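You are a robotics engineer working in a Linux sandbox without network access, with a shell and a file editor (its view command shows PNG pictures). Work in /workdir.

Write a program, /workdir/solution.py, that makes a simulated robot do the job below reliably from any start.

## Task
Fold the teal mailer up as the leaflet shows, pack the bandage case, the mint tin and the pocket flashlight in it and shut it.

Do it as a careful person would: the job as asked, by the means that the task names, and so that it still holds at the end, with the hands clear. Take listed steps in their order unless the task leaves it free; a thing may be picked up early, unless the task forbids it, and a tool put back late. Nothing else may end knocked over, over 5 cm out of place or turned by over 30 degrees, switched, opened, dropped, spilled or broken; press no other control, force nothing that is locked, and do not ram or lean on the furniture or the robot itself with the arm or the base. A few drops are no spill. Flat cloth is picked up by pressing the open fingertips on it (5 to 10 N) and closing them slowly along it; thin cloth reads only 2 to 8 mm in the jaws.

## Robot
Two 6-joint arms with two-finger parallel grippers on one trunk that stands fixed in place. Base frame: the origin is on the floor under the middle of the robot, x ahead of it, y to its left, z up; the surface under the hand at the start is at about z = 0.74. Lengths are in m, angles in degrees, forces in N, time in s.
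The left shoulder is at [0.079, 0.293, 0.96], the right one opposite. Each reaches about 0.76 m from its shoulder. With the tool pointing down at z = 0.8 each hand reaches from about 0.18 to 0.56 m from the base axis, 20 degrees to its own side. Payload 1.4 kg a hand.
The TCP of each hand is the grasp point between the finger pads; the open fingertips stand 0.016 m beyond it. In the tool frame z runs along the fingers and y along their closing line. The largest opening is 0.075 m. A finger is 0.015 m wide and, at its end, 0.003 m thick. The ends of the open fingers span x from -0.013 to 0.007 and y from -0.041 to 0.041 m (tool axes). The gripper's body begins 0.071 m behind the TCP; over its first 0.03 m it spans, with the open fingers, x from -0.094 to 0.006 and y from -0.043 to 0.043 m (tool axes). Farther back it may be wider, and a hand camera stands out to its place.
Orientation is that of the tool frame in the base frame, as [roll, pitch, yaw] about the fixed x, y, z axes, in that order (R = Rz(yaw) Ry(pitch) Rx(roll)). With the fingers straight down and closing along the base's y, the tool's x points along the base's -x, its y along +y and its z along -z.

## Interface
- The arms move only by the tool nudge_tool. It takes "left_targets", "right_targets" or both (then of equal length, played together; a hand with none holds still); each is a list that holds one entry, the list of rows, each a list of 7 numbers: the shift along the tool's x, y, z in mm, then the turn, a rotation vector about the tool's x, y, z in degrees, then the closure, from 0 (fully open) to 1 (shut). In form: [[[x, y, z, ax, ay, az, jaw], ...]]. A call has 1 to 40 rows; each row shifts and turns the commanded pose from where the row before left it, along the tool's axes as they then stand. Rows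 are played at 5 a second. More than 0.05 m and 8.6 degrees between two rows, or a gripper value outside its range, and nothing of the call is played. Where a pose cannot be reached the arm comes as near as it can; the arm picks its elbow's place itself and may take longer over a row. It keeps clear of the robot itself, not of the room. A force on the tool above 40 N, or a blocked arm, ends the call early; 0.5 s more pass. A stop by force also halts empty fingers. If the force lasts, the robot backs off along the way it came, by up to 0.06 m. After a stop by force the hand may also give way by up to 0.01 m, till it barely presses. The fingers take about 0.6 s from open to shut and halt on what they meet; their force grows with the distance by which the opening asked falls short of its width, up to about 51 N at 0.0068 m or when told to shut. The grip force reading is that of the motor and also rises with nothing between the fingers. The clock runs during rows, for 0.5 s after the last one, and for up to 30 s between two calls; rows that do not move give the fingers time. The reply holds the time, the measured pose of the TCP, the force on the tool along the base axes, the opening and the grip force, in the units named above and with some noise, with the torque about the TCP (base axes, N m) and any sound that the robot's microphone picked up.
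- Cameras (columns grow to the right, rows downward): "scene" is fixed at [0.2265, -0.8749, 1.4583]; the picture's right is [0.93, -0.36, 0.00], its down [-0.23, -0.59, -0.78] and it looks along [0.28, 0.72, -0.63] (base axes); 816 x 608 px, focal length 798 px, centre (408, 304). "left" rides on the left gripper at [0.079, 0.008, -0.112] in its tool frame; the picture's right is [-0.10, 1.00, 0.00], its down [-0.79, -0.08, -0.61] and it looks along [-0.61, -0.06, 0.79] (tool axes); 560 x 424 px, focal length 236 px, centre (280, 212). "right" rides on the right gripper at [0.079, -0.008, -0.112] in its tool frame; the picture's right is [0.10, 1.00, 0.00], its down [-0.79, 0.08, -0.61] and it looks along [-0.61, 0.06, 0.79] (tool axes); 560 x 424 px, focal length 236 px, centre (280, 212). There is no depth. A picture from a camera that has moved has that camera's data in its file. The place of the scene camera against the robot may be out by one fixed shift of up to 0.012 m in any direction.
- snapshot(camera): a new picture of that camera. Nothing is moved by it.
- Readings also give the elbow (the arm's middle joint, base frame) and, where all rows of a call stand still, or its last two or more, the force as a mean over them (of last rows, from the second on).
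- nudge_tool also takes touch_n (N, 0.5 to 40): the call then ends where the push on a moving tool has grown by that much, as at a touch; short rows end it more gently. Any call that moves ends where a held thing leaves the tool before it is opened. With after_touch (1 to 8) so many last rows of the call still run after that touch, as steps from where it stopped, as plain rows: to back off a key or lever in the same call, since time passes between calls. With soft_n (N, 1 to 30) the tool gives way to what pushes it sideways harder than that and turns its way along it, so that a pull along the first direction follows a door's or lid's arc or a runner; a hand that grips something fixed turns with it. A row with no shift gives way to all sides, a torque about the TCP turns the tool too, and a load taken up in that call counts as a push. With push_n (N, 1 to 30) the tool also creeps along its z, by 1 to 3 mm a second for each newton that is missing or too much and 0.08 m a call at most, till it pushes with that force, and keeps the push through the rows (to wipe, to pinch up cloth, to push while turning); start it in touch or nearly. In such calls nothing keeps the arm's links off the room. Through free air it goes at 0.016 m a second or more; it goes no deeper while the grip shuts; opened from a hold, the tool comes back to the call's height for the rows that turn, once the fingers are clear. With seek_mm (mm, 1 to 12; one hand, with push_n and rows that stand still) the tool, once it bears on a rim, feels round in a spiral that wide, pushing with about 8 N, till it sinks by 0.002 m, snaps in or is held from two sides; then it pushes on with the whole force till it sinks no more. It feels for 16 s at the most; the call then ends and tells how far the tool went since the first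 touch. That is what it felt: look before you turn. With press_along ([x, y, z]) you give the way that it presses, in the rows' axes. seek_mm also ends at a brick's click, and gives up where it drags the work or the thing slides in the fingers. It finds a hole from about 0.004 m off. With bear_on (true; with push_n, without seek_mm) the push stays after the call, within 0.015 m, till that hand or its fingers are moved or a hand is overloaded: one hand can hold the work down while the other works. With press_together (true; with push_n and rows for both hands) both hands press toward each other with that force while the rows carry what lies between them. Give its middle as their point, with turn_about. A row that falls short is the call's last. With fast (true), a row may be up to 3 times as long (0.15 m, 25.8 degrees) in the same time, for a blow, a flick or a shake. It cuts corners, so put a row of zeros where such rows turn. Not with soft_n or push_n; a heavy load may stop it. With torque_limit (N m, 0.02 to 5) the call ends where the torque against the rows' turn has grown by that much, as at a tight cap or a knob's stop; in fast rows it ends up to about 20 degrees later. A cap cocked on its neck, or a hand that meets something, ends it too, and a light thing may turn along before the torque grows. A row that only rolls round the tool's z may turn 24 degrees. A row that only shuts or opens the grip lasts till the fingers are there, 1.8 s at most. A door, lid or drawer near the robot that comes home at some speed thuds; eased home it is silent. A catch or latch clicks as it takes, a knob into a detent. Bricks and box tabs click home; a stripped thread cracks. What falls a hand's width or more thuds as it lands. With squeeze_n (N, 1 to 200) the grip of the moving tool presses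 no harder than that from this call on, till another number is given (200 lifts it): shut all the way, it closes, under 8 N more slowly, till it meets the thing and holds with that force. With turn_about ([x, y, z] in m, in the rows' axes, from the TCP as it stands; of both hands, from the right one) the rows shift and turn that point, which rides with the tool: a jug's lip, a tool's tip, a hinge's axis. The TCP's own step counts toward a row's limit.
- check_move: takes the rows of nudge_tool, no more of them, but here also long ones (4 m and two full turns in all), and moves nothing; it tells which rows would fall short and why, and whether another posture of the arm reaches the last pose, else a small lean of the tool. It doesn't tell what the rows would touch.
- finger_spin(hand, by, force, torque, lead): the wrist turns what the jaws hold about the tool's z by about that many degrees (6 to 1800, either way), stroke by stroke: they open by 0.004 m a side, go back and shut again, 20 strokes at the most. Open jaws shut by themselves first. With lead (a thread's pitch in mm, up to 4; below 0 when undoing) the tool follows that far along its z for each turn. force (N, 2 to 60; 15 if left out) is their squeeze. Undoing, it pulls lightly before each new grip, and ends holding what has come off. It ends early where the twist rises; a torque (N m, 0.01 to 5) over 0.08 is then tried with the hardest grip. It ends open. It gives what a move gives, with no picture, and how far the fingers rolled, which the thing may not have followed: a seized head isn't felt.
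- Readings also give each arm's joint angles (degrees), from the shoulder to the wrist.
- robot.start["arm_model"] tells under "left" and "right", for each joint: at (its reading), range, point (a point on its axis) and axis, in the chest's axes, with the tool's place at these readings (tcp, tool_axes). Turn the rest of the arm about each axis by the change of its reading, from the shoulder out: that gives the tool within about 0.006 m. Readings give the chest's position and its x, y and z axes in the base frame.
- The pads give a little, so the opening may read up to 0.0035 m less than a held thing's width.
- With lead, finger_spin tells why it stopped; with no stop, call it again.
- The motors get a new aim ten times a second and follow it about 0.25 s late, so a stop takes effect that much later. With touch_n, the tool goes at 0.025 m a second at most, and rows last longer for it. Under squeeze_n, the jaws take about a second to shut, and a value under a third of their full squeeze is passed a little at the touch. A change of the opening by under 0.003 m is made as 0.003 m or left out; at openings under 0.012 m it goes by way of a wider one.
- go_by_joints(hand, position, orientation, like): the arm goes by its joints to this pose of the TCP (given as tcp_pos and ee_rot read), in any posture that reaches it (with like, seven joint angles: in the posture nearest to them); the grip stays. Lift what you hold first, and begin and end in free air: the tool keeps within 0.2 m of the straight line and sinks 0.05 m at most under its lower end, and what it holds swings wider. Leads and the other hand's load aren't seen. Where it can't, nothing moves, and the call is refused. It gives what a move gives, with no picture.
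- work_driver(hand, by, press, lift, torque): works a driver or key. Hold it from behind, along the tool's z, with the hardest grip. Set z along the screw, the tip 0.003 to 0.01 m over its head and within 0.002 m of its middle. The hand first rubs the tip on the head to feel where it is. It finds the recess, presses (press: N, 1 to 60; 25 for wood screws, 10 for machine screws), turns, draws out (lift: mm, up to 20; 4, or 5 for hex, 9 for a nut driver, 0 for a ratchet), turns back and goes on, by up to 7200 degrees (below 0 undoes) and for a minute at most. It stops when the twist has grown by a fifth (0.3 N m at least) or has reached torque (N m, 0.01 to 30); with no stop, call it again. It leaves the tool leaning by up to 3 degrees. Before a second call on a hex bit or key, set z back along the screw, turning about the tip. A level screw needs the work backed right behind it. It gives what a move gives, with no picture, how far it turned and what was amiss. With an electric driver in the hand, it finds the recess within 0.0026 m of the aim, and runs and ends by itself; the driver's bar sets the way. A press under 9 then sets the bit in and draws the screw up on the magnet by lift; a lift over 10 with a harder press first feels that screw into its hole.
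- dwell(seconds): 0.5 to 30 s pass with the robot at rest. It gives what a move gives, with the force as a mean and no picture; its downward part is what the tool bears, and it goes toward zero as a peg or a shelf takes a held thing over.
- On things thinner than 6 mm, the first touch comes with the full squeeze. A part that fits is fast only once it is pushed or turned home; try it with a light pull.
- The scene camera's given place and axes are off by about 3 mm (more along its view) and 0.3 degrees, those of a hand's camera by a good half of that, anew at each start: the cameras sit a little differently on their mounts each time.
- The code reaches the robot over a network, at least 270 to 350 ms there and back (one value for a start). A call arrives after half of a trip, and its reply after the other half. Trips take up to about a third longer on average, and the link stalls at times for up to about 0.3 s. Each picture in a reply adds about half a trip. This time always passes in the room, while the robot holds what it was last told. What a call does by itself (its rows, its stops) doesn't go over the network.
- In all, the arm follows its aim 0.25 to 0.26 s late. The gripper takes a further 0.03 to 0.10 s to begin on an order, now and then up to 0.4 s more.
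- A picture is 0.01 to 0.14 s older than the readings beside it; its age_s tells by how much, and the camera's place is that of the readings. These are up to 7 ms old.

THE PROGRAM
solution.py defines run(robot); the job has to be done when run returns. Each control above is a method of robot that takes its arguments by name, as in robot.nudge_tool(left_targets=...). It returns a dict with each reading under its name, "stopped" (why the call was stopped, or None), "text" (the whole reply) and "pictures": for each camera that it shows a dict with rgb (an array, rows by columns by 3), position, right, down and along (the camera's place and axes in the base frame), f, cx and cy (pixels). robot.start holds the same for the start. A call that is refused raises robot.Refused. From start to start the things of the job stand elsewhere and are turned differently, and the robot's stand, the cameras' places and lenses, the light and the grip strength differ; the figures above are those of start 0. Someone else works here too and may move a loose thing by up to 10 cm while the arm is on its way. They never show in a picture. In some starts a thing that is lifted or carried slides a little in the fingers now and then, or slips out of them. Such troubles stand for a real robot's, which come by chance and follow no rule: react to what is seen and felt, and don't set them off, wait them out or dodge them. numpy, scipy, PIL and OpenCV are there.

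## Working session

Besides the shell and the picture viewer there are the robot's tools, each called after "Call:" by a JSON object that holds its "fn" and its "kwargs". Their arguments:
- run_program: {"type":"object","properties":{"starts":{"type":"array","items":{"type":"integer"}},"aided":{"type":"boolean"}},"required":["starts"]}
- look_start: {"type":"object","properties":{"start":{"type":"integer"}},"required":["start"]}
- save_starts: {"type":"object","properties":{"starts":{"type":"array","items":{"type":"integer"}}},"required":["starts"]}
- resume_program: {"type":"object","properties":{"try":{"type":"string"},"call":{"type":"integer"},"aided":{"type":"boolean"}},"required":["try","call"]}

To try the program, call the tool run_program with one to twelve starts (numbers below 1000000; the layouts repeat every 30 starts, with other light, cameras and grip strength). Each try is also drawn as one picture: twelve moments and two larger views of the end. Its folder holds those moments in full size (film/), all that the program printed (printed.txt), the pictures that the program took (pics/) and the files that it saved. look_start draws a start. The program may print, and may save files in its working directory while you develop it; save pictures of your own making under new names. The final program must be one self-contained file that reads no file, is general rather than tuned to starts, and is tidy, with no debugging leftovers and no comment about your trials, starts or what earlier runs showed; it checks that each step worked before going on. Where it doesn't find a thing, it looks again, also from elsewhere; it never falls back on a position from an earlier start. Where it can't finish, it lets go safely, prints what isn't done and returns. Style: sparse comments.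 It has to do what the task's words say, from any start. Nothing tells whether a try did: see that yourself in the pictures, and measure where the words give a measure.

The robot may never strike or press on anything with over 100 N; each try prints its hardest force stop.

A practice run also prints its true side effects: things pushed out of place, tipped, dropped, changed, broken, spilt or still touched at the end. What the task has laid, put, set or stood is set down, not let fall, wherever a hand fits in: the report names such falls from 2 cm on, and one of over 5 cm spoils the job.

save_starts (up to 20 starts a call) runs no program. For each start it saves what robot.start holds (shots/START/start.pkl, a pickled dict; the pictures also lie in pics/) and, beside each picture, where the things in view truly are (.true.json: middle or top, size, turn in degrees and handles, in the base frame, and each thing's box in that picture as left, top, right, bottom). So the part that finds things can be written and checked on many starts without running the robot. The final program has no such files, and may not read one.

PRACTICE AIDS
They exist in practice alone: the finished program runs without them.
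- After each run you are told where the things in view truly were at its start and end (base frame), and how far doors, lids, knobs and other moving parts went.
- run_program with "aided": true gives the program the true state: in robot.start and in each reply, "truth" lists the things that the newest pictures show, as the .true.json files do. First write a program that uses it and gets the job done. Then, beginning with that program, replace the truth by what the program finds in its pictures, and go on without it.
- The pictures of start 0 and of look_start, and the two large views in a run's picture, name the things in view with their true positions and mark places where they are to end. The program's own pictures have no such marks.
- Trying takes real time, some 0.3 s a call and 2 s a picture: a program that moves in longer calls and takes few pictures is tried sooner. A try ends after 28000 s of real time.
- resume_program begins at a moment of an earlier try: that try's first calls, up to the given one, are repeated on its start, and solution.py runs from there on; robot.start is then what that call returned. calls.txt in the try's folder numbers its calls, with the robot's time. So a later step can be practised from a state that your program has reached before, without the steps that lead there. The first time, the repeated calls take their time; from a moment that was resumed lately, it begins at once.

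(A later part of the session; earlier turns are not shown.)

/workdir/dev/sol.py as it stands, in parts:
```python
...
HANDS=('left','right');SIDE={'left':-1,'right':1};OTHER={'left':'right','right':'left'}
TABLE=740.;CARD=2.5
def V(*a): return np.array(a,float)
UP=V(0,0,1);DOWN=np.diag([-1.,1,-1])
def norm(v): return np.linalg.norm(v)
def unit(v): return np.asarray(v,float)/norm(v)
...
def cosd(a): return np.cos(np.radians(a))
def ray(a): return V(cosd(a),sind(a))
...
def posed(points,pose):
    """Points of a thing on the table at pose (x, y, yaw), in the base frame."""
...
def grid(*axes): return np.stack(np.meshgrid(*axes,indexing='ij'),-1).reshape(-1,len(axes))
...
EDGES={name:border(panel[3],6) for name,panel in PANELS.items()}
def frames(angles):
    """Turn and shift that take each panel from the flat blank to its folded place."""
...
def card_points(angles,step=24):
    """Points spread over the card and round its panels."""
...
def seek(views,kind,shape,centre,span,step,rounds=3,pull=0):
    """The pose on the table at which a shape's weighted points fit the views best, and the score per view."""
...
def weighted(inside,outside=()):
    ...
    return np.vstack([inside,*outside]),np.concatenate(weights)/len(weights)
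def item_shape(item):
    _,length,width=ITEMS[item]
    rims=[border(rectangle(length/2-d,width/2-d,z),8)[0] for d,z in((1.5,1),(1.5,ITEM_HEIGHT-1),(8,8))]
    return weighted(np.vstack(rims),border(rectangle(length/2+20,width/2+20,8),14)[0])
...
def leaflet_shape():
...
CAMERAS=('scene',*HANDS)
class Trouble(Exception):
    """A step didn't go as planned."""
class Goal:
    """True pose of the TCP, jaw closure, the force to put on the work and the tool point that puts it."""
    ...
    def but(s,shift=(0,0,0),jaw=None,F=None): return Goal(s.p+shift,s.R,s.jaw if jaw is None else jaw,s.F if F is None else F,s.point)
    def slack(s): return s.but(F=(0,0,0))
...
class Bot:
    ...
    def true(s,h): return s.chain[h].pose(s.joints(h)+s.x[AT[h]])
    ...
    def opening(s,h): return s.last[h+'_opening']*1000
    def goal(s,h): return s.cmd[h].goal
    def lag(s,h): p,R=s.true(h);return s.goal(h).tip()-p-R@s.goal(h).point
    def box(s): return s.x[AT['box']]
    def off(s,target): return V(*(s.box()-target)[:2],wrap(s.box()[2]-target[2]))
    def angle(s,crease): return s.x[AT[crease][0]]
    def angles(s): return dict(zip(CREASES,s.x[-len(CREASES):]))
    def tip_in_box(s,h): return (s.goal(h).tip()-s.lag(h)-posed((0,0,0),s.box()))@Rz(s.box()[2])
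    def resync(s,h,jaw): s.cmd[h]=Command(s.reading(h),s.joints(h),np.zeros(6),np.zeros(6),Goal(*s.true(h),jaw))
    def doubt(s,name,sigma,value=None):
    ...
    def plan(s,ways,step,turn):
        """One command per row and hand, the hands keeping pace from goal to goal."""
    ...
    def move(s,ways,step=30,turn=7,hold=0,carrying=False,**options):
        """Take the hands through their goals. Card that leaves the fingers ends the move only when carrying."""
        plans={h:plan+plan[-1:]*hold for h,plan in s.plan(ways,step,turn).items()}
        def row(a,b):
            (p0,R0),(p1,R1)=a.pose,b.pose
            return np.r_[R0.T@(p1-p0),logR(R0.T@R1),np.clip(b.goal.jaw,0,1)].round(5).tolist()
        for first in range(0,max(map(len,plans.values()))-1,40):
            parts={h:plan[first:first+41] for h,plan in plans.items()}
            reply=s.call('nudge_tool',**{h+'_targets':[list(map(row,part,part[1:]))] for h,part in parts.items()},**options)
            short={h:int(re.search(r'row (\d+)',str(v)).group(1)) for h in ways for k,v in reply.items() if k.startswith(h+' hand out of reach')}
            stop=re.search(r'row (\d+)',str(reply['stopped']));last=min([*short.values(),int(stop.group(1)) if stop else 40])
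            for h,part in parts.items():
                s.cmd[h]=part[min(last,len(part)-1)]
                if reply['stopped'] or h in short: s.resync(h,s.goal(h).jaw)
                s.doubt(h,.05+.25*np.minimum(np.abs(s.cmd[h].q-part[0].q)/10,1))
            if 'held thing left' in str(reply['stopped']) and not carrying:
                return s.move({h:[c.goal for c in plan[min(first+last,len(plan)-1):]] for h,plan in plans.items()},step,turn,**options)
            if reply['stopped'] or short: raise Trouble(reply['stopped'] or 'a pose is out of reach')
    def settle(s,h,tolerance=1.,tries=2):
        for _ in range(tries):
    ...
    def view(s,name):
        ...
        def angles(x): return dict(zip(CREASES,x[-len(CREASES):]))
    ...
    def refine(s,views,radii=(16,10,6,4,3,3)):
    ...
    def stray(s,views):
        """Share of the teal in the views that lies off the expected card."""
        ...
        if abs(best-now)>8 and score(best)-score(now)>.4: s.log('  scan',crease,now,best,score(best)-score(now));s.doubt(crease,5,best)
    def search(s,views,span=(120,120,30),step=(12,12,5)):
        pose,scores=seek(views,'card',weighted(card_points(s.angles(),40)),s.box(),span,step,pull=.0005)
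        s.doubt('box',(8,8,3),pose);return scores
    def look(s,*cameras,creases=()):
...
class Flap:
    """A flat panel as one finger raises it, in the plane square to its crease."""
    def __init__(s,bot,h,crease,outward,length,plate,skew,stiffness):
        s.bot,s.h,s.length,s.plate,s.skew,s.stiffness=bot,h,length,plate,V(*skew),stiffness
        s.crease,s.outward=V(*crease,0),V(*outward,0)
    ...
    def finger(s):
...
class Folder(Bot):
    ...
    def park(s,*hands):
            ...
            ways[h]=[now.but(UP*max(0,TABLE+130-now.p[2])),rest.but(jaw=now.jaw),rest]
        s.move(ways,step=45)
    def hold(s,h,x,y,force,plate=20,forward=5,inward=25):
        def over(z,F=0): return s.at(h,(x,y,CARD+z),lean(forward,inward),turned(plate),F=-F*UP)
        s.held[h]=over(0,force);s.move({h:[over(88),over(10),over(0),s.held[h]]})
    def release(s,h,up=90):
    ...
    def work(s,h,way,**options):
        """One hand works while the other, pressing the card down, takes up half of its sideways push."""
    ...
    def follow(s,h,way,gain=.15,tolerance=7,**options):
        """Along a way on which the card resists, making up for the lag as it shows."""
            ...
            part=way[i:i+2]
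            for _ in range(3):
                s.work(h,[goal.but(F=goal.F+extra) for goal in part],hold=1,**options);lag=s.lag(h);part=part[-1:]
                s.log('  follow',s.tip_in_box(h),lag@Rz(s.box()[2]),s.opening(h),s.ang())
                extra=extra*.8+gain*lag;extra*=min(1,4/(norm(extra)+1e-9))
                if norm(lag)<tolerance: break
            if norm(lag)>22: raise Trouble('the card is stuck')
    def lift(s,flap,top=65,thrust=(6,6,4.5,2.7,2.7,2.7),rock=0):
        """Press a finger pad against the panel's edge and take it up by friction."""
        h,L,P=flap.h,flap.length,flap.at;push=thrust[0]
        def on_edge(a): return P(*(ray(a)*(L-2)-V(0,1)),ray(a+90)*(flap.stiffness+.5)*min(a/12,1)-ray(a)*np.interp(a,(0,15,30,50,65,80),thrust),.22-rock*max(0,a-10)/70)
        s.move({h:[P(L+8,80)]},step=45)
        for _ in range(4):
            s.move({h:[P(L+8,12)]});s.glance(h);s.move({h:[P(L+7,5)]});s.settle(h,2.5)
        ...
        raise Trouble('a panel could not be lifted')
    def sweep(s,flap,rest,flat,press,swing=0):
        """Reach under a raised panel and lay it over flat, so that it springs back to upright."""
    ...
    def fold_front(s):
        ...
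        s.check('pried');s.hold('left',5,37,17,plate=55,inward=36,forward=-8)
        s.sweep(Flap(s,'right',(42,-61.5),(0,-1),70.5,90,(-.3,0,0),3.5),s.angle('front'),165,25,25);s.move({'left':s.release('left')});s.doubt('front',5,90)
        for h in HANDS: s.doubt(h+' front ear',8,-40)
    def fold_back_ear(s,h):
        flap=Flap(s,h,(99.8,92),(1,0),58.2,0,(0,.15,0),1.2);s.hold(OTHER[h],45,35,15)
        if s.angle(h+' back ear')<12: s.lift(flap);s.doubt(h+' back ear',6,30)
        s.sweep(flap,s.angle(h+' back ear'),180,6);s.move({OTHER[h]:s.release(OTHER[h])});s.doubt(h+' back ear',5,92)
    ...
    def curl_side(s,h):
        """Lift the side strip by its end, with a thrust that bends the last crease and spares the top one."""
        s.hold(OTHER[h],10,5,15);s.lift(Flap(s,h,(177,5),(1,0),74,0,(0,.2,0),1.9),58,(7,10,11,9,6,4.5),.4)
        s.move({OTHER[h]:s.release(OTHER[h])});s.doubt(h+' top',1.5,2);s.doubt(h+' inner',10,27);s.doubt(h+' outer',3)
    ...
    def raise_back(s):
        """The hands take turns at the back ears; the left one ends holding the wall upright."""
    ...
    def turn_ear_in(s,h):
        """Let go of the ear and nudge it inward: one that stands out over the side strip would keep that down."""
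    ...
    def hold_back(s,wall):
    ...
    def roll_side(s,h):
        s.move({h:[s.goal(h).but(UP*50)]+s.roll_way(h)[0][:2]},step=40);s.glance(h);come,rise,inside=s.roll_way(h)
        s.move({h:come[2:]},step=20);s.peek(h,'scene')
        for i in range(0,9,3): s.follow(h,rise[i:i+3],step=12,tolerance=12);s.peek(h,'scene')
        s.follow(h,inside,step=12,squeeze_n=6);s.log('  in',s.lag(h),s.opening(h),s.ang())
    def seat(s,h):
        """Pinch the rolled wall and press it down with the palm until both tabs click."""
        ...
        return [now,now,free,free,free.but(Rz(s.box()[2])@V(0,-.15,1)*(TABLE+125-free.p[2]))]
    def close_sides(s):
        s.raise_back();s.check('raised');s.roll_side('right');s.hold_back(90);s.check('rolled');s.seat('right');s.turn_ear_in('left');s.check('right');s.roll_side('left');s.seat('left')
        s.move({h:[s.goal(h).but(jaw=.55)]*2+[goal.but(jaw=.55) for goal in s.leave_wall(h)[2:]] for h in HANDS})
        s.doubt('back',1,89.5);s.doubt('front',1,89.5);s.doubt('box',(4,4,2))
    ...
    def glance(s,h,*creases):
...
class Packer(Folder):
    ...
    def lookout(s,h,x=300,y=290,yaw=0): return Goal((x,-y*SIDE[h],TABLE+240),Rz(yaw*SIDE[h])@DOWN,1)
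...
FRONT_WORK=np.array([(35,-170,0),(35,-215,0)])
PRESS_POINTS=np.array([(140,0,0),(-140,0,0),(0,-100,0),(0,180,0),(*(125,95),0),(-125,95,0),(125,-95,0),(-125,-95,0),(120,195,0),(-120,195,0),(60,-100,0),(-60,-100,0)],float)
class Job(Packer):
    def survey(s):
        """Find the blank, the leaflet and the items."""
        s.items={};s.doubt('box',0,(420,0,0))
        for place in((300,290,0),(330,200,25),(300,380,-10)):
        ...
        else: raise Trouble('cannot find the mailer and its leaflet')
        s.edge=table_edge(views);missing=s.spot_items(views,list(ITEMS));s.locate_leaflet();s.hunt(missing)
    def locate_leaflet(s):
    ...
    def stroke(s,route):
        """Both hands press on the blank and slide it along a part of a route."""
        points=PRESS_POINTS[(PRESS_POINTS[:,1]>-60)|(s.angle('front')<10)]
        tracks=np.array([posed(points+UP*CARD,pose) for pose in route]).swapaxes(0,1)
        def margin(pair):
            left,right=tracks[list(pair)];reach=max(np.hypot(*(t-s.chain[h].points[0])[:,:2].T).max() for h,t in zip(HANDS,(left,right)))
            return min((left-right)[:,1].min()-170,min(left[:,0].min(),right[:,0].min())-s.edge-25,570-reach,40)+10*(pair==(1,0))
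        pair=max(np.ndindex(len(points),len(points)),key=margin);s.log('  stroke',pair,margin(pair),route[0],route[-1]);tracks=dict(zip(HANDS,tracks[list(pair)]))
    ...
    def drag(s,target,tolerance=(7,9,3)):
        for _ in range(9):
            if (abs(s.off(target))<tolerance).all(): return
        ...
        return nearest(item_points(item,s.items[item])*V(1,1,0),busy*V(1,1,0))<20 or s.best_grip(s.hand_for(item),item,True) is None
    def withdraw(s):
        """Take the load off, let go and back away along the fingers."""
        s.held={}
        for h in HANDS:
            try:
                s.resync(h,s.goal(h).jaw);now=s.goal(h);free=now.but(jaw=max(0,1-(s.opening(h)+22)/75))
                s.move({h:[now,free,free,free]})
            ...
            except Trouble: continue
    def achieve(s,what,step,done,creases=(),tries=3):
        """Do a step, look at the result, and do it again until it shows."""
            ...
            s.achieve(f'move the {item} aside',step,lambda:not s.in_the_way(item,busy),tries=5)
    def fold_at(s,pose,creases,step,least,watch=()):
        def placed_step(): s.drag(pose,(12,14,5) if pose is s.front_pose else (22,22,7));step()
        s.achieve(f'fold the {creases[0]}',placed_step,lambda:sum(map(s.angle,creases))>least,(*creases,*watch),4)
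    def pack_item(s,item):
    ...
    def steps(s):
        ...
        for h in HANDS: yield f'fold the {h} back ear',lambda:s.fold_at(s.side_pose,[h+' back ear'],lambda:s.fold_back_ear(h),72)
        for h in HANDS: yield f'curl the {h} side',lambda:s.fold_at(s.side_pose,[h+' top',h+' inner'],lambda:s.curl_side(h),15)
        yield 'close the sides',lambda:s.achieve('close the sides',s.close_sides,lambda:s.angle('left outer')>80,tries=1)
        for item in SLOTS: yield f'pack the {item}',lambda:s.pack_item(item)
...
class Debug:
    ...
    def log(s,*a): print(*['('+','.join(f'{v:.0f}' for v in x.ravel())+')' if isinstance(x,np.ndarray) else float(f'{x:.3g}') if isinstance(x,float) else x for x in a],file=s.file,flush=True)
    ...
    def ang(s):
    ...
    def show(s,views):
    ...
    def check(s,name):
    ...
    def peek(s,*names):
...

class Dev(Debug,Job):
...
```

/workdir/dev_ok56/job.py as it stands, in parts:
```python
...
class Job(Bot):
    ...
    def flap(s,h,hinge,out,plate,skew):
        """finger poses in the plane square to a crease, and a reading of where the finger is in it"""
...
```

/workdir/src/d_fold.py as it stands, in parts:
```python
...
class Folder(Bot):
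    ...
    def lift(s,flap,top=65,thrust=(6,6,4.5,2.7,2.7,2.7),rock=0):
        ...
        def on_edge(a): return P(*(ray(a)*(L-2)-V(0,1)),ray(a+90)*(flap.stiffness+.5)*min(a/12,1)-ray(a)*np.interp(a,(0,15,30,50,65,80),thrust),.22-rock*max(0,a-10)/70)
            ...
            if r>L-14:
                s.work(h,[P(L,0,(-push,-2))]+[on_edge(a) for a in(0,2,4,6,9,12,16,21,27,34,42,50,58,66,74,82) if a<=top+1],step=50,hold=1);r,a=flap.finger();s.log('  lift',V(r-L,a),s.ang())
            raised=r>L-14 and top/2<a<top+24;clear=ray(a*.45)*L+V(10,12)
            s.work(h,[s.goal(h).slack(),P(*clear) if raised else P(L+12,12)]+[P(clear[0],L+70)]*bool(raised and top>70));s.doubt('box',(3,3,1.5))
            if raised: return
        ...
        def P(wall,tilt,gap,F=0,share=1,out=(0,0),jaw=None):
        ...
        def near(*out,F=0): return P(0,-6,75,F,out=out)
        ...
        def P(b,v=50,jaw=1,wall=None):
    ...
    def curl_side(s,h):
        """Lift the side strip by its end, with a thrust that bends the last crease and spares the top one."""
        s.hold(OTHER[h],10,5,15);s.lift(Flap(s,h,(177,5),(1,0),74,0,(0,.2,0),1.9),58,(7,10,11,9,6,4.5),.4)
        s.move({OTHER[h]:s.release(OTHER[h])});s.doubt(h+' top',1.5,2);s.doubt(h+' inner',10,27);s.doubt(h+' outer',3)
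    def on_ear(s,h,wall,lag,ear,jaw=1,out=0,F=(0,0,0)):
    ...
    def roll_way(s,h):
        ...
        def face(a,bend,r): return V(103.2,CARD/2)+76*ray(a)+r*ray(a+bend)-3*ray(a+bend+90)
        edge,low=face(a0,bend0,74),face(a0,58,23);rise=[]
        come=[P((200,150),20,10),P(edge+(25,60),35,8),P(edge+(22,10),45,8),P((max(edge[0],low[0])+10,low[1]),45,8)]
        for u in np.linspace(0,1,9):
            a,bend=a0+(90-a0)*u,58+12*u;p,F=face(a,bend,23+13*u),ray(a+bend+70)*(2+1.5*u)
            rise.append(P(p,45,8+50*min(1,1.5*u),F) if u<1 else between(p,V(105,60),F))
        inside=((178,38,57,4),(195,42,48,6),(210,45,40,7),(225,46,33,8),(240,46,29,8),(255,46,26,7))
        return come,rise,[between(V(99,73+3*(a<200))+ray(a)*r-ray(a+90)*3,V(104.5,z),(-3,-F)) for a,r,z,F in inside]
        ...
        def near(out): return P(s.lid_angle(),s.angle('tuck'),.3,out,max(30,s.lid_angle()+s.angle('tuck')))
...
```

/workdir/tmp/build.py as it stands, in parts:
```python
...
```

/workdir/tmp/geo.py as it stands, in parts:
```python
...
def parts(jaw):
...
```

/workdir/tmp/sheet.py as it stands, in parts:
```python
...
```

```bash
cd /workdir && tmp/lg '/glance/d' | cut -c1-200 | head -90
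```

```text
== curl the left side 180 cpu1
CK 180 fold the left top 319s
  push (2,1) | T+0,+8,+1
  lift (-3,60) | T+0,+8,+1 LIW=51 LWT=10
look 196 achieve 0.0% (381,64,-84) li=22 | T+0,+9,+1 LIW=22 LWT=-1
== curl the right side 196 cpu2
CK 196 fold the right top 346s
  push (-6,-0) | T+0,+8,+1
  lift (-4,60) | T+0,+8,+1 RIW=48 RWT=12
look 211 achieve 0.0% (381,64,-84) ri=19 | T+0,+9,+1 RIW=20 RWT=-1
== close the sides 211 cpu3
CK 211 close the sides 373s
  pinch (1,-0,3) 2.1 | T-0,+7,+1 LBE=97
  swung (4,0,3) | T-2,+6,+1 BW=49 LBE=76
  pinch (-1,1,3) 2.1 | T-2,+6,+2 RBE=97
  swung (-0,1,1) | T-2,+6,+2 BW=92
  pinch (1,-1,3) 2.1 | T+1,+7,+1
CK 238 raised 419s
  follow (187,21,42) (2,-3,-4) 16.7 | T-1,+12,+0 LBE=80 RBE=94 RIW=39 ROW=16 RWT=10
  follow (179,17,57) (1,1,-1) 26.4 | T-2,+13,-1 RIW=33 ROW=27
  follow (146,15,87) (5,3,-4) 46.0 | T-3,+14,-1 RIW=29 ROW=56 RWT=6
  follow (130,16,92) (2,2,1) 54.7 | T-3,+14,-1 ROW=67
  follow (89,14,95) (2,4,2) 57.8 | T-4,+14,-2 RFE=91 RIW=32 ROW=90
  follow (73,18,90) (-3,0,3) 47.1 | T-3,+14,-1 RBE=105 RFE=105 RIW=42 RWT=29
  follow (52,10,62) (6,8,6) 50.3 | T-3,+14,-1 RBE=96 RFE=96 RIW=53 RWT=64
  follow (52,11,61) (5,7,7) 50.3 | T-3,+14,-1
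  follow (55,13,61) (3,5,7) 50.3 | T-3,+14,-1 RFE=90
  follow (61,17,38) (3,1,4) 41.8 | T-3,+14,-1 BW=88 RBE=90 RWT=90
  follow (77,19,29) (7,-1,1) 26.6 | T-3,+14,-1 LLW=-3 RIW=67 RWT=94
  follow (78,18,28) (6,-0,1) 23.2 | T-3,+14,-1 RIW=70
  in (-0,-6,1) 23.2 | T-3,+14,-1
CK 255 rolled 446s
  pinched 14 (90,-37,86) 23.8 (-6,-1,19) | T-2,+13,+0 BW=91 RIW=73
  pinched 19 (91,-38,84) 23.9 (-6,-0,21) | T-2,+13,+0 RWT=91
  pinched 24 (90,-39,80) 24.5 (-6,-1,24) | T-2,+13,+0
TROUBLE the side is not rolled in | T-2,+13,+0
  searched 0.611 0.415 (379,-47,-121)
look 267 achieve 41.5% (379,-47,-121) back=91 | T-120,-105,+55 t56 BW=83 FW=84 RIW=99 RWT=74
CK 267 GAVE UP 467s
could not close the sides | T-120,-105,+55 t56
```

```bash
cd /workdir && grep -h "  lift" runs/08[0-7]_*/log.txt | grep -E "IW" | cut -c1-100; python3 - <<'E'
p='/workdir/src/d_fold.py';t=open(p).read()
t=t.replace("a,bend=a0+(90-a0)*u,58+12*u;p,F=face(a,bend,23+13*u),ray(a+bend+70)*(2+1.5*u)","a,bend=a0+(90-a0)*u,bent+(66-bent)*u;p,F=face(a,bend,23+29*u*u),ray(a+bend+75)*2")
t=t.replace("edge,low=face(a0,bend0,74),face(a0,58,23);rise=[]","bent=max(60,bend0+5);edge,low=face(a0,bend0,74),face(a0,bent,23);rise=[]")
t=t.replace("P(p,45,8+50*min(1,1.5*u),F)","P(p,45,8+55*min(1,1.4*u),F)")
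t=t.replace("((178,38,57,4),(195,42,48,6),(210,45,40,7),(225,46,33,8),(240,46,29,8),(255,46,26,7))","((178,52,57,4),(195,51,48,6),(210,49,40,7),(225,47,33,8),(240,46,29,8),(255,45,26,7))")
t=t.replace("(0,.2,0),1.9),58,(7,10,11,9,6,4.5),.4)","(0,.2,0),1.9),71,(7,10,11,9,6,4.5),.4)")
t=t.replace("[on_edge(a) for a in(0,2,4,6,9,12,16,21,27,34,42,50,58,66,74,82) if a<=top+1]","[on_edge(a) for a in(0,2,4,6,9,12,16,21,27,34,42,50,58,top)]")
t=t.replace("s.doubt(h+' inner',10,27)","s.doubt(h+' inner',10,30)")
t=t.replace("bool(raised and top>70)","bool(raised)")
open(p,'w').write(t)
E
tmp/rs 087_start34 180 'curl the left' 'close the sides'
```

```text
  lift (-3,83) | T-14,+1,+0 RIW=74 RWT=9
  lift (-10,92) | T+11,-9,-1 LIW=76 LWT=13
  lift (-3,79) | T+11,-9,-1 RIW=71 RWT=9
  lift (-3,90) | T+0,+8,+1 LIW=84 LWT=9
  lift (-3,88) | T-0,+8,+1 RIW=78 RWT=11
  lift (-3,87) | T-12,+3,+0 LIW=81 LWT=9
  lift (-2,85) | T-12,+3,+0 RIW=77 RWT=10
```

Call:
{"fn": "resume_program", "kwargs": {"try": "087_start34", "call": 180, "aided": true}}

```text
start 34: the program ran to its end; ended at 451 s after 78 calls; force stops 0; side effects: none; picture: runs/095_start34/film.png
truly, at the start (base frame, m): teal mailer middle [0.481, 0.141, 0.741], turned -36.0 degrees; bandage case middle [0.294, 0.435, 0.748], turned 87.0 degrees; teal mailer inside top [0.484, 0.145, 0.743], turned -36.0 degrees; mint tin middle [0.379, 0.452, 0.748], turned 98.0 degrees; pocket flashlight middle [0.297, -0.439, 0.748], turned 20.0 degrees; teal mailer left front ear middle [0.322, 0.139, 0.741], turned to -0.0 degrees (shut 90.0, open 0.0); teal mailer front wall middle [0.425, 0.063, 0.741], turned to 0.0 degrees (shut 90.0, open 0.0); teal mailer right front ear middle [0.528, -0.011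, 0.741], turned to -0.0 degrees (shut 90.0, open 0.0); teal mailer left outer wall middle [0.369, 0.223, 0.741], turned to 0.0 degrees (shut 90.0, open 0.0); teal mailer left wall top middle [0.338, 0.246, 0.741], turned to 0.0 degrees (shut 90.0, open 0.0); mail time stamp middle [0.35, 0.94, 0.83], turned 180.0 degrees; teal mailer left inner wall middle [0.307, 0.268, 0.741], turned to 0.0 degrees (shut 90.0, open 0.0); teal mailer right outer wall middle [0.594, 0.06, 0.741], turned to 0.0 degrees (shut 90.0, open 0.0); teal mailer left back ear middle [0.434, 0.294, 0.741], turned to 0.0 degrees (shut 90.0, open 0.0); teal mailer right wall top middle [0.625, 0.037, 0.741], turned to 0.0 degrees (shut 90.0, open 0.0); teal mailer back wall middle [0.539, 0.22, 0.741], turned to -0.0 degrees (shut 90.0, open 0.0)
truly, at the end (base frame, m): teal mailer middle [0.336, 0.105, 0.781], turned -90.0 degrees; bandage case middle [0.294, 0.435, 0.748], turned 87.0 degrees; mint tin middle [0.379, 0.452, 0.748], turned 98.0 degrees; pocket flashlight middle [0.354, -0.443, 0.748], turned -28.0 degrees; teal mailer left inner wall middle [0.348, 0.317, 0.795], turned to 31.1 degrees (shut 90.0, open 0.0); teal mailer right inner wall middle [0.348, -0.104, 0.797], turned to 34.0 degrees (shut 90.0, open 0.0); teal mailer right front ear middle [0.328, 0.003, 0.835], turned to 84.9 degrees (shut 90.0, open 0.0); teal mailer right wall top middle [0.335, -0.072, 0.781], turned to 2.3 degrees (shut 90.0, open 0.0); teal mailer left wall top middle [0.337, 0.283, 0.781], turned to -0.4 degrees (shut 90.0, open 0.0); teal mailer right outer wall middle [0.335, -0.034, 0.781], turned to 0.2 degrees (shut 90.0, open 0.0); teal mailer left front ear middle [0.329, 0.206, 0.835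], turned to 88.2 degrees (shut 90.0, open 0.0); teal mailer left outer wall middle [0.336, 0.244, 0.781], turned to 0.0 degrees (shut 90.0, open 0.0); teal mailer right back ear middle [0.417, 0.007, 0.77], turned to 94.2 degrees (shut 90.0, open 0.0); teal mailer left back ear middle [0.418, 0.207, 0.77], turned to 86.0 degrees (shut 90.0, open 0.0); teal mailer front wall middle [0.306, 0.106, 0.85], turned to 81.5 degrees (shut 90.0, open 0.0); teal mailer right lid wing middle [0.514, -0.014, 0.742], turned to 0.3 degrees (shut 90.0, open 0.0)
truly, parts that move: teal mailer left front ear turns from 90 (shut) to 0 (open) degrees: -0 at the start, -0 to 98.1 on the way, 88.2 at the end; teal mailer front wall turns from 90 (shut) to 0 (open) degrees: 0 at the start, 0 to 87.5 on the way, 81.5 at the end; teal mailer right front ear turns from 90 (shut) to 0 (open) degrees: -0 at the start, -0 to 86.2 on the way, 84.9 at the end; teal mailer left outer wall turns from 90 (shut) to 0 (open) degrees: 0 at the start, 0 to 0.1 on the way, 0 at the end; teal mailer left wall top turns from 90 (shut) to 0 (open) degrees: 0 at the start, -0.4 to 9.8 on the way, -0.4 at the end; teal mailer left inner wall turns from 90 (shut) to 0 (open) degrees: 0 at the start, 0 to 67 on the way, 31.1 at the end; teal mailer right outer wall turns from 90 (shut) to 0 (open) degrees: 0 at the start, 0 to 0.7 on the way, 0.2 at the end; teal mailer left back ear turns from 90 (shut) to 0 (open) degrees: 0 at the start, 0 to 102.1 on the way, 86 at the end
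```

```bash
cd /workdir && tmp/lg '/glance|pinch |swung/d' | cut -c1-200 | head -90
```

```text
== curl the left side 180 cpu1
CK 180 fold the left top 319s
  push (2,1) | T+0,+8,+1
  lift (-2,74) | T+0,+8,+1 LIW=67 LWT=10
look 196 achieve 0.0% (381,64,-84) li=31 | T+0,+9,+1 LIW=32 LWT=-0
== curl the right side 196 cpu2
CK 196 fold the right top 347s
  push (-6,0) | T+0,+8,+1
  lift (-14,85) | T+0,+8,+1 RIW=73 RWT=15
  searched 0.0176 0.0191 (381,66,-85)
  push (-21,-0) | T+0,+8,+2
  searched 0.0192 0.0192 (381,65,-85)
  push (-14,-1) | T+0,+8,+2
  searched 0.0186 0.0186 (381,65,-85)
  push (-31,-1) | T+0,+7,+2 RIW=38
TROUBLE a panel could not be lifted | T+0,+7,+2 RIW=35
  scan right top 0.0735 35 3.7576141
  searched 0.0193 0.0 (372,77,-85)
look 232 achieve 0.0% (372,77,-85) rt=34 | T+0,+8,+1
== close the sides 232 cpu6
CK 232 close the sides 404s
EXTRA 250 left hand out of reach, approached as far as the arm can row 5 (row 5: the arm would meet the robot's body; short by 0.007 m and 0.0 degrees)
TROUBLE a pose is out of reach | T+3,+8,+1
EXTRA 254 right hand out of reach, approached as far as the arm can row 3 (row 3: the arm would meet the robot's body; short by 0.01 m and 0.0 degrees)
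  searched 0.189 0.155 (352,96,-92)
look 258 achieve 18.9% (330,113,-94) back=92 | T+6,-8,+4 t39 FW=82
CK 258 GAVE UP 449s
could not close the sides | T+6,-8,+4 t39
```

```bash
cd /workdir && tmp/lg '' | sed -n '/== curl the right/,$p' | cut -c1-200; python3 tmp/sheet.py 1 1 - v200 v205 v2[45][0-9]_glance
```

```text
== curl the right side 196 cpu2
CK 196 fold the right top 347s
look 201 glance 0.3% (381,65,-84)  | T+0,+8,+1
  push (-6,0) | T+0,+8,+1
  lift (-14,85) | T+0,+8,+1 RIW=73 RWT=15
  searched 0.0176 0.0191 (381,66,-85)
look 208 glance 1.8% (381,65,-85)  | T+0,+8,+2 RIW=35 RWT=3
  push (-21,-0) | T+0,+8,+2
  searched 0.0192 0.0192 (381,65,-85)
look 214 glance 1.9% (381,65,-85)  | T+0,+8,+2
  push (-14,-1) | T+0,+8,+2
  searched 0.0186 0.0186 (381,65,-85)
look 221 glance 1.9% (381,65,-85)  | T+0,+7,+2
  push (-31,-1) | T+0,+7,+2 RIW=38
TROUBLE a panel could not be lifted | T+0,+7,+2 RIW=35
  scan right top 0.0735 35 3.7576141
  searched 0.0193 0.0 (372,77,-85)
look 232 achieve 0.0% (372,77,-85) rt=34 | T+0,+8,+1
== close the sides 232 cpu6
CK 232 close the sides 404s
look 235 glance 0.6% (372,77,-85)  | T+0,+8,+1
  pinch (9,-18,21) 2.1 | T+6,+25,+0 LBE=102
  swung (25,-24,26) | T-39,+43,-5 BW=47 LBE=86
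look 243 glance 0.0% (334,113,-92) back=47 lbe=76 | T-1,+8,+2
  pinch (1,0,-1) 2.1 | T-1,+8,+2
  swung (4,0,-2) | T-1,+7,+1 BW=92
EXTRA 250 left hand out of reach, approached as far as the arm can row 5 (row 5: the arm would meet the robot's body; short by 0.007 m and 0.0 degrees)
TROUBLE a pose is out of reach | T+3,+8,+1
EXTRA 254 right hand out of reach, approached as far as the arm can row 3 (row 3: the arm would meet the robot's body; short by 0.01 m and 0.0 degrees)
  searched 0.189 0.155 (352,96,-92)
look 258 achieve 18.9% (330,113,-94) back=92 | T+6,-8,+4 t39 FW=82
CK 258 GAVE UP 449s
could not close the sides | T+6,-8,+4 t39
```

View /workdir/tmp/a.png

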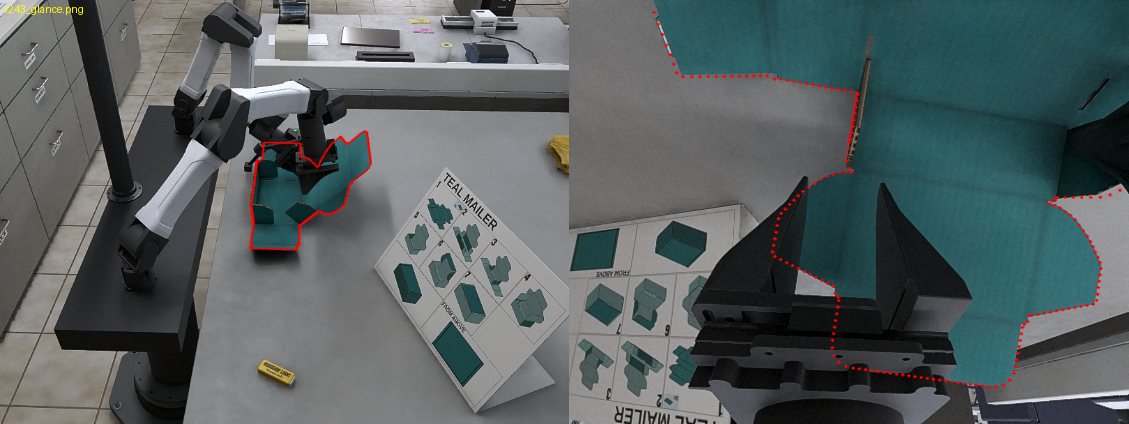

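```bash
cd /workdir && tmp/lg '' 087_start32 | sed -n '/== place the blank/,/== fold the right back/p' | cut -c1-190 | grep -v "^look.*stroke"
```

```text
== place the blank 43 cpu10
CK 43 place the blank 76s
  stroke (3, 1) 40 (500,36,47) (456,28,17)
  slid (-9,-6,3) (-1,-2,-2)
  searched 0.0639 0.000627 (479,40,32)
  stroke (3, 7) 40 (479,40,32) (461,28,-6)
  slid (-16,1,3) (2,-2,-2)
  searched 0.0598 0.000742 (474,33,10)
  stroke (3, 2) 40 (474,33,10) (458,23,-21)
  slid (-4,2,2) (9,1,-0)
  searched 0.0428 0.0024 (468,23,-2)
  stroke (3, 10) 40 (468,23,-2) (446,12,-42)
  slid (-0,4,0) (8,2,-1)
  searched 0.0785 0.00212 (456,8,-15)
  stroke (5, 2) 40 (456,8,-15) (440,4,-49)
  slid (-15,-1,3) (1,-0,-2)
  searched 0.194 0.000408 (442,12,-28)
  stroke (5, 2) 40 (442,12,-28) (433,7,-55)
  slid (-13,1,3) (1,-2,-2)
  searched 0.119 0.000994 (435,14,-39)
  stroke (1, 6) 40 (435,14,-39) (428,7,-65)
  slid (-8,-3,3) (5,-1,-2)
  stroke (1, 0) 50 (434,10,-55) (420,0,-90)
  slid (-17,2,3) (6,-1,-1)
  searched 0.0544 0.000744 (424,0,-75)
  stroke (1, 0) 50 (424,0,-75) (420,0,-90)
  slid (-11,0,3) (5,1,-1)
TROUBLE cannot slide the blank into place | T+13,-9,-1
look 132 achieve 0.0% (421,-3,-85)  | T+13,-9,-1
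CK 132 place the blank 201s
  stroke (1, 0) 50 (421,-3,-85) (420,0,-90)
  slid (-25,1,-2) (14,2,-1)
look 145 achieve 0.0% (413,-1,-87)  | T+13,-10,-2
== fold the front wall 145 cpu22
CK 145 fold the front 216s
look 148 glance 0.0% (414,-1,-87)  | T+12,-10,-2
  pry 60.3 (-0,0,1) | T+11,-10,-2 FW=6
  pried 30 58.1 (-0,-1,-0) | T+11,-10,-2 FW=29
LIMIT 154 right (43,67,46,88,71,-54) (351,-5,773)
look 159 pry 0.0% (416,-1,-87) front=8 | T+12,-10,-2 FW=9
CK 159 pried 244s
look 163 glance 0.4% (416,-1,-87)  | T+12,-10,-2
  under (59,75) (-6,-3,-10) | T+12,-10,-2 FW=73
  flat (69,160) | T+12,-10,-2 FW=161 LFE=-78 RFE=-78
look 172 achieve 0.1% (417,-1,-87) front=88 lfe=-38 rfe=-38 | T+11,-10,-2 FW=88 LFE=-39 RFE=-39
== shift the blank 172 cpu23
CK 172 shift the blank 276s
  stroke (1, 0) 50 (417,-1,-87) (385,0,-90)
  slid (18,-4,1) (16,3,-1)
  stroke (1, 0) 50 (397,-1,-89) (385,0,-90)
  slid (14,-3,1) (15,3,-2)
look 194 achieve 0.1% (380,-0,-90)  | T+12,-9,-1
== fold the left front ear 194 cpu25
CK 194 fold the left front ear 302s
look 198 glance 0.0% (380,-1,-90)  | T+12,-8,-1
  pinched 2.0 | T+12,-8,-1 LFE=10
  swept 2.2 | T+16,-8,-4 LFE=166
look 206 achieve 0.0% (383,-1,-93) lfe=90 | T+12,-8,-1 LFE=85
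== fold the right front ear 206 cpu26
CK 206 fold the right front ear 331s
look 210 glance 0.1% (383,-1,-93)  | T+12,-8,-1
  pinched 2.0 | T+11,-8,-1 RFE=10
EXTRA 212 right hand out of reach, approached as far as the arm can row 20 (row 20: the arm would meet the other arm; short by 0.004 m and 6.0 degrees)
TROUBLE a pose is out of reach | T+11,-8,-1 RFE=161
  scan right front ear -38.6 -5 2.4515457
look 220 achieve 0.0% (383,-1,-93) rfe=-4 | T+5,+3,-1 FW=81 LFE=77 RFE=92
CK 220 fold the right front ear 362s
look 224 glance 0.0% (383,-1,-93)  | T+5,+3,-1
  pinched 0.0 | T+5,+3,-1
  swept 0.0 | T+5,+2,-1 FW=63 RFE=155
look 232 achieve 0.1% (376,9,-92) rfe=90 | T+12,-8,-2 FW=74 RFE=92
== fold the left back ear 232 cpu28
CK 232 fold the left back ear 391s
look 237 glance 0.0% (376,10,-92)  | T+12,-8,-2
  push (16,-3) | T+12,-8,-2
  lift (11,21) | T+12,-8,-2 LOW=21
look 246 glance 0.8% (376,10,-92)  | T+12,-8,-2 LOW=4
  push (12,-2) | T+12,-8,-2
  lift (-5,28) | T+12,-8,-2 LBE=25
look 255 glance 0.4% (377,11,-93)  | T+11,-9,-1 LBE=7
  push (10,-2) | T+11,-9,-1
  lift (-9,32) | T+11,-9,-1 LBE=34
look 264 glance 0.3% (377,11,-93)  | T+11,-9,-1 LBE=14
  push (13,-2) | T+11,-9,-1
  lift (-14,33) | T+11,-9,-1 LBE=40
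TROUBLE a panel could not be lifted | T+11,-9,-1 LBE=17
look 278 achieve 1.2% (368,3,-92) front=85 | T+11,-18,-1
CK 278 fold the left back ear 466s
STOP 279 row 15 (right hand): the force on the tool passed its limit at 4
TROUBLE stopped in row 15 (right hand): the force on the t | T+10,-18,-1
look 287 achieve 1.2% (368,2,-92)  | T+11,-19,-1
CK 287 fold the left back ear 482s
look 292 glance 0.0% (368,2,-92)  | T+11,-19,-1
  push (-18,-8) | T+11,-19,-1
look 298 glance 0.0% (369,-6,-92)  | T+10,-11,-1
  push (-12,-6) | T+10,-11,-1
  lift (-12,72) | T+10,-11,-1 LBE=70
look 307 glance 0.1% (368,-8,-92) lbe=35 | T+11,-9,-1 LBE=33
  under (34,67) (5,2,5) | T+11,-9,-1 LBE=65
  flat (38,175) | T+11,-9,-1 LBE=172
  scan left back ear 91.9 110 0.658844
look 316 achieve 0.3% (368,-8,-92) lbe=110 | T+11,-9,-1 LBE=94
== fold the right back ear 316 cpu32
```

```bash
cd /workdir
python3 - <<'E'
import re
def sub(p,a,b,n=1):
    t=open(p).read();assert a in t,a;open(p,'w').write(t.replace(a,b) if n==0 else t.replace(a,b,n))
def between(p,a,b,new):
    t=open(p).read();i=t.index(a);j=t.index(b,i);open(p,'w').write(t[:i]+new+t[j:])
A,B,C,D,E,F=['/workdir/src/'+n+'.py' for n in('a_geo','b_vis','c_bot','d_fold','e_items','f_job')]
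open('/workdir/tmp/ed.py','w').write('''def sub(p,a,b,n=1):
    t=open(p).read();assert a in t,a;open(p,'w').write(t.replace(a,b) if n==0 else t.replace(a,b,n))
def between(p,a,b,new):
    t=open(p).read();i=t.index(a);j=t.index(b,i);open(p,'w').write(t[:i]+new+t[j:])
A,B,C,D,E,F=['/workdir/src/'+n+'.py' for n in('a_geo','b_vis','c_bot','d_fold','e_items','f_job')]
''')
between(C,"            short={h:int(re","    def settle(",'''            short={h:str(v) for h in ways for k,v in reply.items() if k.startswith(h+' hand out of reach')};stop=reply['stopped'] or ''
            last=min(map(int,re.findall(r'row (\\d+)',' '.join([stop,*short.values()]))),default=40)
            for h,part in parts.items():
                s.cmd[h]=part[min(last,len(part)-1)]
                if stop or h in short: s.resync(h,s.goal(h).jaw)
                s.doubt(h,.05+.25*np.minimum(np.abs(s.cmd[h].q-part[0].q)/10,1))
            if not stop and not short: continue
            misses=re.findall(r'short by ([\\d.]+) m and ([\\d.]+)',' '.join(short.values()))
            if stop and(carrying or 'held thing left' not in stop): raise Trouble(stop)
            if any(float(m)>.015 or float(a)>15 for m,a in misses): raise Trouble('a pose is out of reach')
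            rest={h:[c.goal for c in plan[first+last+1:] or plan[-1:]*bool(stop)] for h,plan in plans.items()}
            return s.move(rest,step,turn,carrying=carrying,**options) if all(rest.values()) else None
''')
sub(D,"        s.move(ways,step=45)\n","""        s.move(ways,step=45)
        for h in ways:
            if norm(s.lag(h))>12: s.log('ADRIFT',h,s.lag(h));s.resync(h,1)
""")
sub(D,"def __init__(s,bot,h,crease,outward,length,plate,skew,stiffness):\n        s.bot,s.h,s.length,s.plate,s.skew,s.stiffness=bot,h,length,plate,V(*skew),stiffness",
"def __init__(s,bot,h,name,crease,outward,length,plate,skew,stiffness):\n        s.bot,s.h,s.name,s.length,s.plate,s.skew,s.stiffness=bot,h,name,length,plate,V(*skew),stiffness")
sub(D,"Flap(s,'right',(42","Flap(s,'right','front',(42");sub(D,"Flap(s,h,(99.8,92)","Flap(s,h,h+' back ear',(99.8,92)");sub(D,"Flap(s,h,(177,5)","Flap(s,h,h+' inner',(177,5)")
between(D,"        s.move({h:[P(L+8,80)]},step=45)\n","    def sweep(",'''        for _ in range(3):
            s.move({h:[P(L+8,80),P(L+8,12)]},step=45);s.glance(h);s.move({h:[P(L+7,5)]});s.settle(h,2.5)
            s.work(h,[P(L+7,0),P(L+7,0,(0,-5)),P(L+7,0,(0,-5)),P(L,0,(-push,-5))],step=4,hold=2);r,a=flap.finger();s.log('  push',V(r-L,a),s.ang())
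            if r>L-14:
                s.work(h,[P(L,0,(-push,-2))]+[on_edge(a) for a in(0,2,4,6,9,12,16,21,27,34,42,50,58,top)],step=50,hold=1);r,a=flap.finger();s.log('  lift',V(r-L,a),s.ang())
            clear=ray(max(a,0)*.45)*L+V(10,12);s.work(h,[s.goal(h).slack(),P(*clear),P(clear[0],85)]);s.doubt('box',(3,3,1.5));s.doubt(flap.name,6,max(0,.5*(a-12)))
            s.glance(h,flap.name)
            if s.angle(flap.name)>11: return
        raise Trouble(f'the {flap.name} could not be lifted')
''')
sub(D,"s.lift(flap);s.doubt(h+' back ear',6,30)","s.lift(flap)")
sub(D,"s.move({OTHER[h]:s.release(OTHER[h])});s.doubt(h+' top',1.5,2);s.doubt(h+' inner',10,30);s.doubt(h+' outer',3)","s.move({OTHER[h]:s.release(OTHER[h])});s.doubt(h+' top',1.5);s.doubt(h+' outer',3)")
sub(D,"for i in range(0,9,3): s.follow(h,rise[i:i+3],step=12,tolerance=12);s.peek(h,'scene')","s.follow(h,rise,step=12,tolerance=12)")
sub(D,"s.move({h:come[2:]},step=20);s.peek(h,'scene')","s.move({h:come[2:]},step=20)")
between(D,"    def close_sides(s):","        s.move({h:[s.goal(h).but(jaw=.55)]*2",'''    def close_side(s,h):
        for _ in range(3):
            try:
                s.roll_side(h)
                if h=='right': s.hold_back(90)
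                s.check('rolled');return s.seat(h)
            except Trouble as trouble: s.log('TROUBLE',str(trouble)[:50],s.ang());s.back_off(h)
            if h=='right': s.hold_back(85)
            for crease,rest in(('outer',42),('top',8),('inner',68)): s.doubt(f'{h} {crease}',10,rest)
            s.park(h);s.glance(h,h+' outer',h+' inner')
        raise Trouble(f'the {h} side would not close')
    def close_sides(s):
        s.raise_back();s.check('raised');s.close_side('right');s.turn_ear_in('left');s.check('right');s.close_side('left')
''')
sub(D,"    def hold(s,h,x,y,force","""    def back_off(s,h):
        \"\"\"Take the load off, let go and back away along the fingers.\"\"\"
        now=Goal(*s.true(h),s.goal(h).jaw);free=now.but(jaw=max(0,1-(s.opening(h)+40)/75));s.held.pop(h,None)
        s.move({h:[now,free,free,free,free]+[free.but(70*unit(2*UP-now.R[:,2]))]*bool(now.p[2]<TABLE+200)},step=15,squeeze_n=40)
    def hold(s,h,x,y,force""")
between(F,"    def withdraw(s):","    def achieve(",'''    def withdraw(s):
        """The working hand leaves first, then the one that holds the card down."""
        for h in sorted(HANDS,key=lambda h:h in s.held):
            try: s.back_off(h)
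            except Trouble: continue
''')
sub(F,"for _ in range(9):","for _ in range(14):")
between(F,"PRESS_POINTS=","class Job(",'''PRESS_POINTS={'left outer':[(-140,0)],'right outer':[(140,0)],'front':[(0,-100),(60,-100),(-60,-100)],'lid':[(0,180)],
    **{f'{h} {name}':[(side*x,y)] for h,side in SIDE.items() for name,x,y in(('back ear',125,95),('front ear',125,-95),('wing',120,195))}}
''')
sub(F,"        points=PRESS_POINTS[(PRESS_POINTS[:,1]>-60)|(s.angle('front')<10)]\n        tracks=np.array([posed(points+UP*CARD,pose) for pose in route]).swapaxes(0,1)",
"        panels=frames(s.angles());points=[(*p,CARD) for name,spots in PRESS_POINTS.items() for p in spots if panels[name][0][2,2]>cosd(12)]\n        tracks=np.array([posed(points,pose) for pose in route]).swapaxes(0,1)")
sub(F,"+10*(pair==(1,0))","+10*(pair==(0,1))")
between(F,"        s.items={};","        s.edge=table_edge",'''        s.items={};start=s.x.copy(),s.P.copy()
        for place in((300,290,0),(330,200,25),(300,380,-10),(260,330,60)):
            s.x,s.P=(part.copy() for part in start);s.move({h:[s.lookout(h,*place)] for h in HANDS},step=45);views=[s.view(name) for name in CAMERAS]
            pose,scores=seek(views,'card',blank_shape(),(420,0,0),(260,320,180),(20,20,8));s.doubt('box',(8,8,3),pose);s.log('blank',pose,scores*100)
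            if scores.max()<.4: continue
            s.refine(views,(30,20,12,8,5,3,3))
            s.leaflet,scores=seek(views,'print',leaflet_shape(),(720,-200,-90),(324,324,50),(12,12,5));s.log('leaflet',s.leaflet,scores*100);s.show(views)
            if scores.max()>.4 and s.stray(views)<.1: break
        else: raise Trouble('cannot find the mailer and its leaflet')
''')
sub(B,"def item_shape(item):",'''def blank_shape():
    """Points on the flat blank, and points of the table close around it."""
    inside=card_points(dict.fromkeys(CREASES,0),40);around=grid(np.arange(-288,289,24),np.arange(-168,361,24),[0])
    gaps=np.linalg.norm(around[:,None,:2]-np.vstack([*(edge[0] for edge in EDGES.values()),inside[:,:2]]),axis=-1).min(1)
    return weighted(inside,around[(gaps>22)&(gaps<50)])
def item_shape(item):''')
sub(C,"    def search(s,views,span=(120,120,30),step=(12,12,5)):\n        pose,scores=seek(views,'card',weighted(card_points(s.angles(),40)),s.box(),span,step,pull=.0005)\n        s.doubt('box',(8,8,3),pose);return scores",
"    def search(s,views):\n        s.doubt('box',(8,8,3),seek(views,'card',weighted(card_points(s.angles(),40)),s.box(),(120,120,30),(12,12,5),pull=.0005)[0])")
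sub(F,"s.fold_at(s.side_pose,[h+' top',h+' inner'],lambda:s.curl_side(h),15)","s.fold_at(s.side_pose,[h+' inner',h+' top'],lambda:s.curl_side(h),11)")
sub(F,"lambda:s.achieve('close the sides',s.close_sides,lambda:s.angle('left outer')>80,tries=1)","lambda:s.fold_at(s.side_pose,['left outer'],s.close_sides,80,tries=1)")
sub(F,"least,watch=()):","least,watch=(),tries=4):");sub(F,"(*creases,*watch),4)","(*creases,*watch),tries)")
E
python3 tmp/build.py; cat > tmp/t10.py <<'E'
import sys,pickle,json,glob,os,time;sys.path.insert(0,'/workdir/dev');os.chdir('/workdir/tmp')
from sol import *
out=[]
for k in range(30):
    class Rb: start=pickle.load(open(f'../shots/{k}/start.pkl','rb'))
    Tr={}
    for f in glob.glob(f'../shots/{k}/pics/*.true.json'): Tr.update({t['name']:t for t in json.load(open(f))['things']})
    tr=lambda n:V(Tr[n]['centre'][0]*1000,Tr[n]['centre'][1]*1000,Tr[n]['yaw'])
    s=Dev(Rb);s.call=lambda c,camera:Rb.start;views=[s.view(n) for n in CAMERAS]
    pose,sc=seek(views,'card',blank_shape(),(420,0,0),(260,320,180),(20,20,8));s.doubt('box',(8,8,3),pose);s.refine(views,(30,20,12,8,5,3,3))
    s.leaflet=pickle.load(open('leaf.pkl','rb'))[k]
    print(k,s.off(tr('teal mailer')).round().astype(int),(sc*100).astype(int),round(s.stray(views)*100,1),end=' | ')
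E
time python3 tmp/t10.py
```

```text
0 [ 6  1 -1] [71 49 61] 0.0 | 1 [11 -2  0] [53 48 54] 0.0 | 2 [-4  5  1] [70 39 49] 0.0 | 3 [-4  1  0] [60 20 66] 0.0 | 4 [3 2 0] [62 41 40] 0.0 | 5 [10  2  0] [69 26 56] 0.0 | 6 [-2 -2  0] [55 59 56] 0.0 | 7 [-1  1  0] [71 44 56] 0.0 | 8 [4 1 0] [43 43 60] 0.0 | 9 [-1  2  0] [53 29 59] 0.0 | 10 [2 1 0] [69 61 60] 0.2 | 11 [-3  4  0] [68 46 69] 0.1 | 12 [-1 -2  0] [38 51 60] 0.0 | 13 [-5  4  0] [54 61 46] 0.0 | 14 [1 2 0] [56 47 53] 0.0 | 15 [-1 -1 -1] [61 42 59] 0.0 | 16 [-6  3  0] [52 18 55] 0.0 | 17 [1 2 0] [56 21 43] 0.0 | 18 [-1 -7  0] [51 39 29] 0.0 | 19 [ 6 -2 -1] [71 37 46] 0.0 | 20 [-3 -1  0] [77 20 51] 0.0 | 21 [3 2 1] [53 57 38] 0.0 | 22 [-2  1  0] [62 45 50] 0.0 | 23 [ 0 -5  0] [66 58 58] 0.0 | 24 [-3 -4  0] [65 60 59] 0.0 | 25 [0 2 0] [60 45 52] 0.0 | 26 [10  0  0] [66 51 52] 0.0 | 27 [4 0 0] [39 62 52] 0.0 | 28 [3 1 0] [47 30 51] 0.1 | 29 [-6  5  1] [69 23 62] 0.0 | 
real	1m28.644s
user	1m40.710s
sys	0m2.264s
```

```bash
cd /workdir && python3 - <<'E'
exec(open('tmp/ed.py').read())
between(D,"        s.move({h:[near(-4,90),near(-4,14)]}","        if s.opening(h)<42",'''        s.move({h:[near(-4,90),near(-4,14)]},step=45);s.glance(h);s.move({h:[near(-6,7)]});s.settle(h,1.5,3)
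        s.move({h:[near(-6,1),near(-4,0,F=3),near(-2,0,F=8)]},step=4,hold=1)
        def rocked(u,gap): return P(0,8*u-6,gap,8+8*min(1,2*u),max(0,1-u))
        for u in np.arange(.4,1.3,.12):
            s.move({h:[rocked(0,s.opening(h))]*2+[rocked(0,68)]*3+[rocked(u,68)]*3+[rocked(u,54)]},hold=4,squeeze_n=9);gap=s.opening(h)+1;s.log('  pry',u,gap,s.tip_in_box(h),s.ang())
            if gap>58: break
        else: raise Trouble('missed the edge of the front wall')
        s.move({h:[P(a,-2,gap,16,-.25,jaw=.5) for a in np.linspace(max(2,8*u-3),top,12)]},hold=1);s.log('  pried',top,s.opening(h),s.lag(h),s.ang())
''')
E
tmp/rs 087_start33 62 'fold the front wall' 'fold the front wall'
```

```text
(no output)
```

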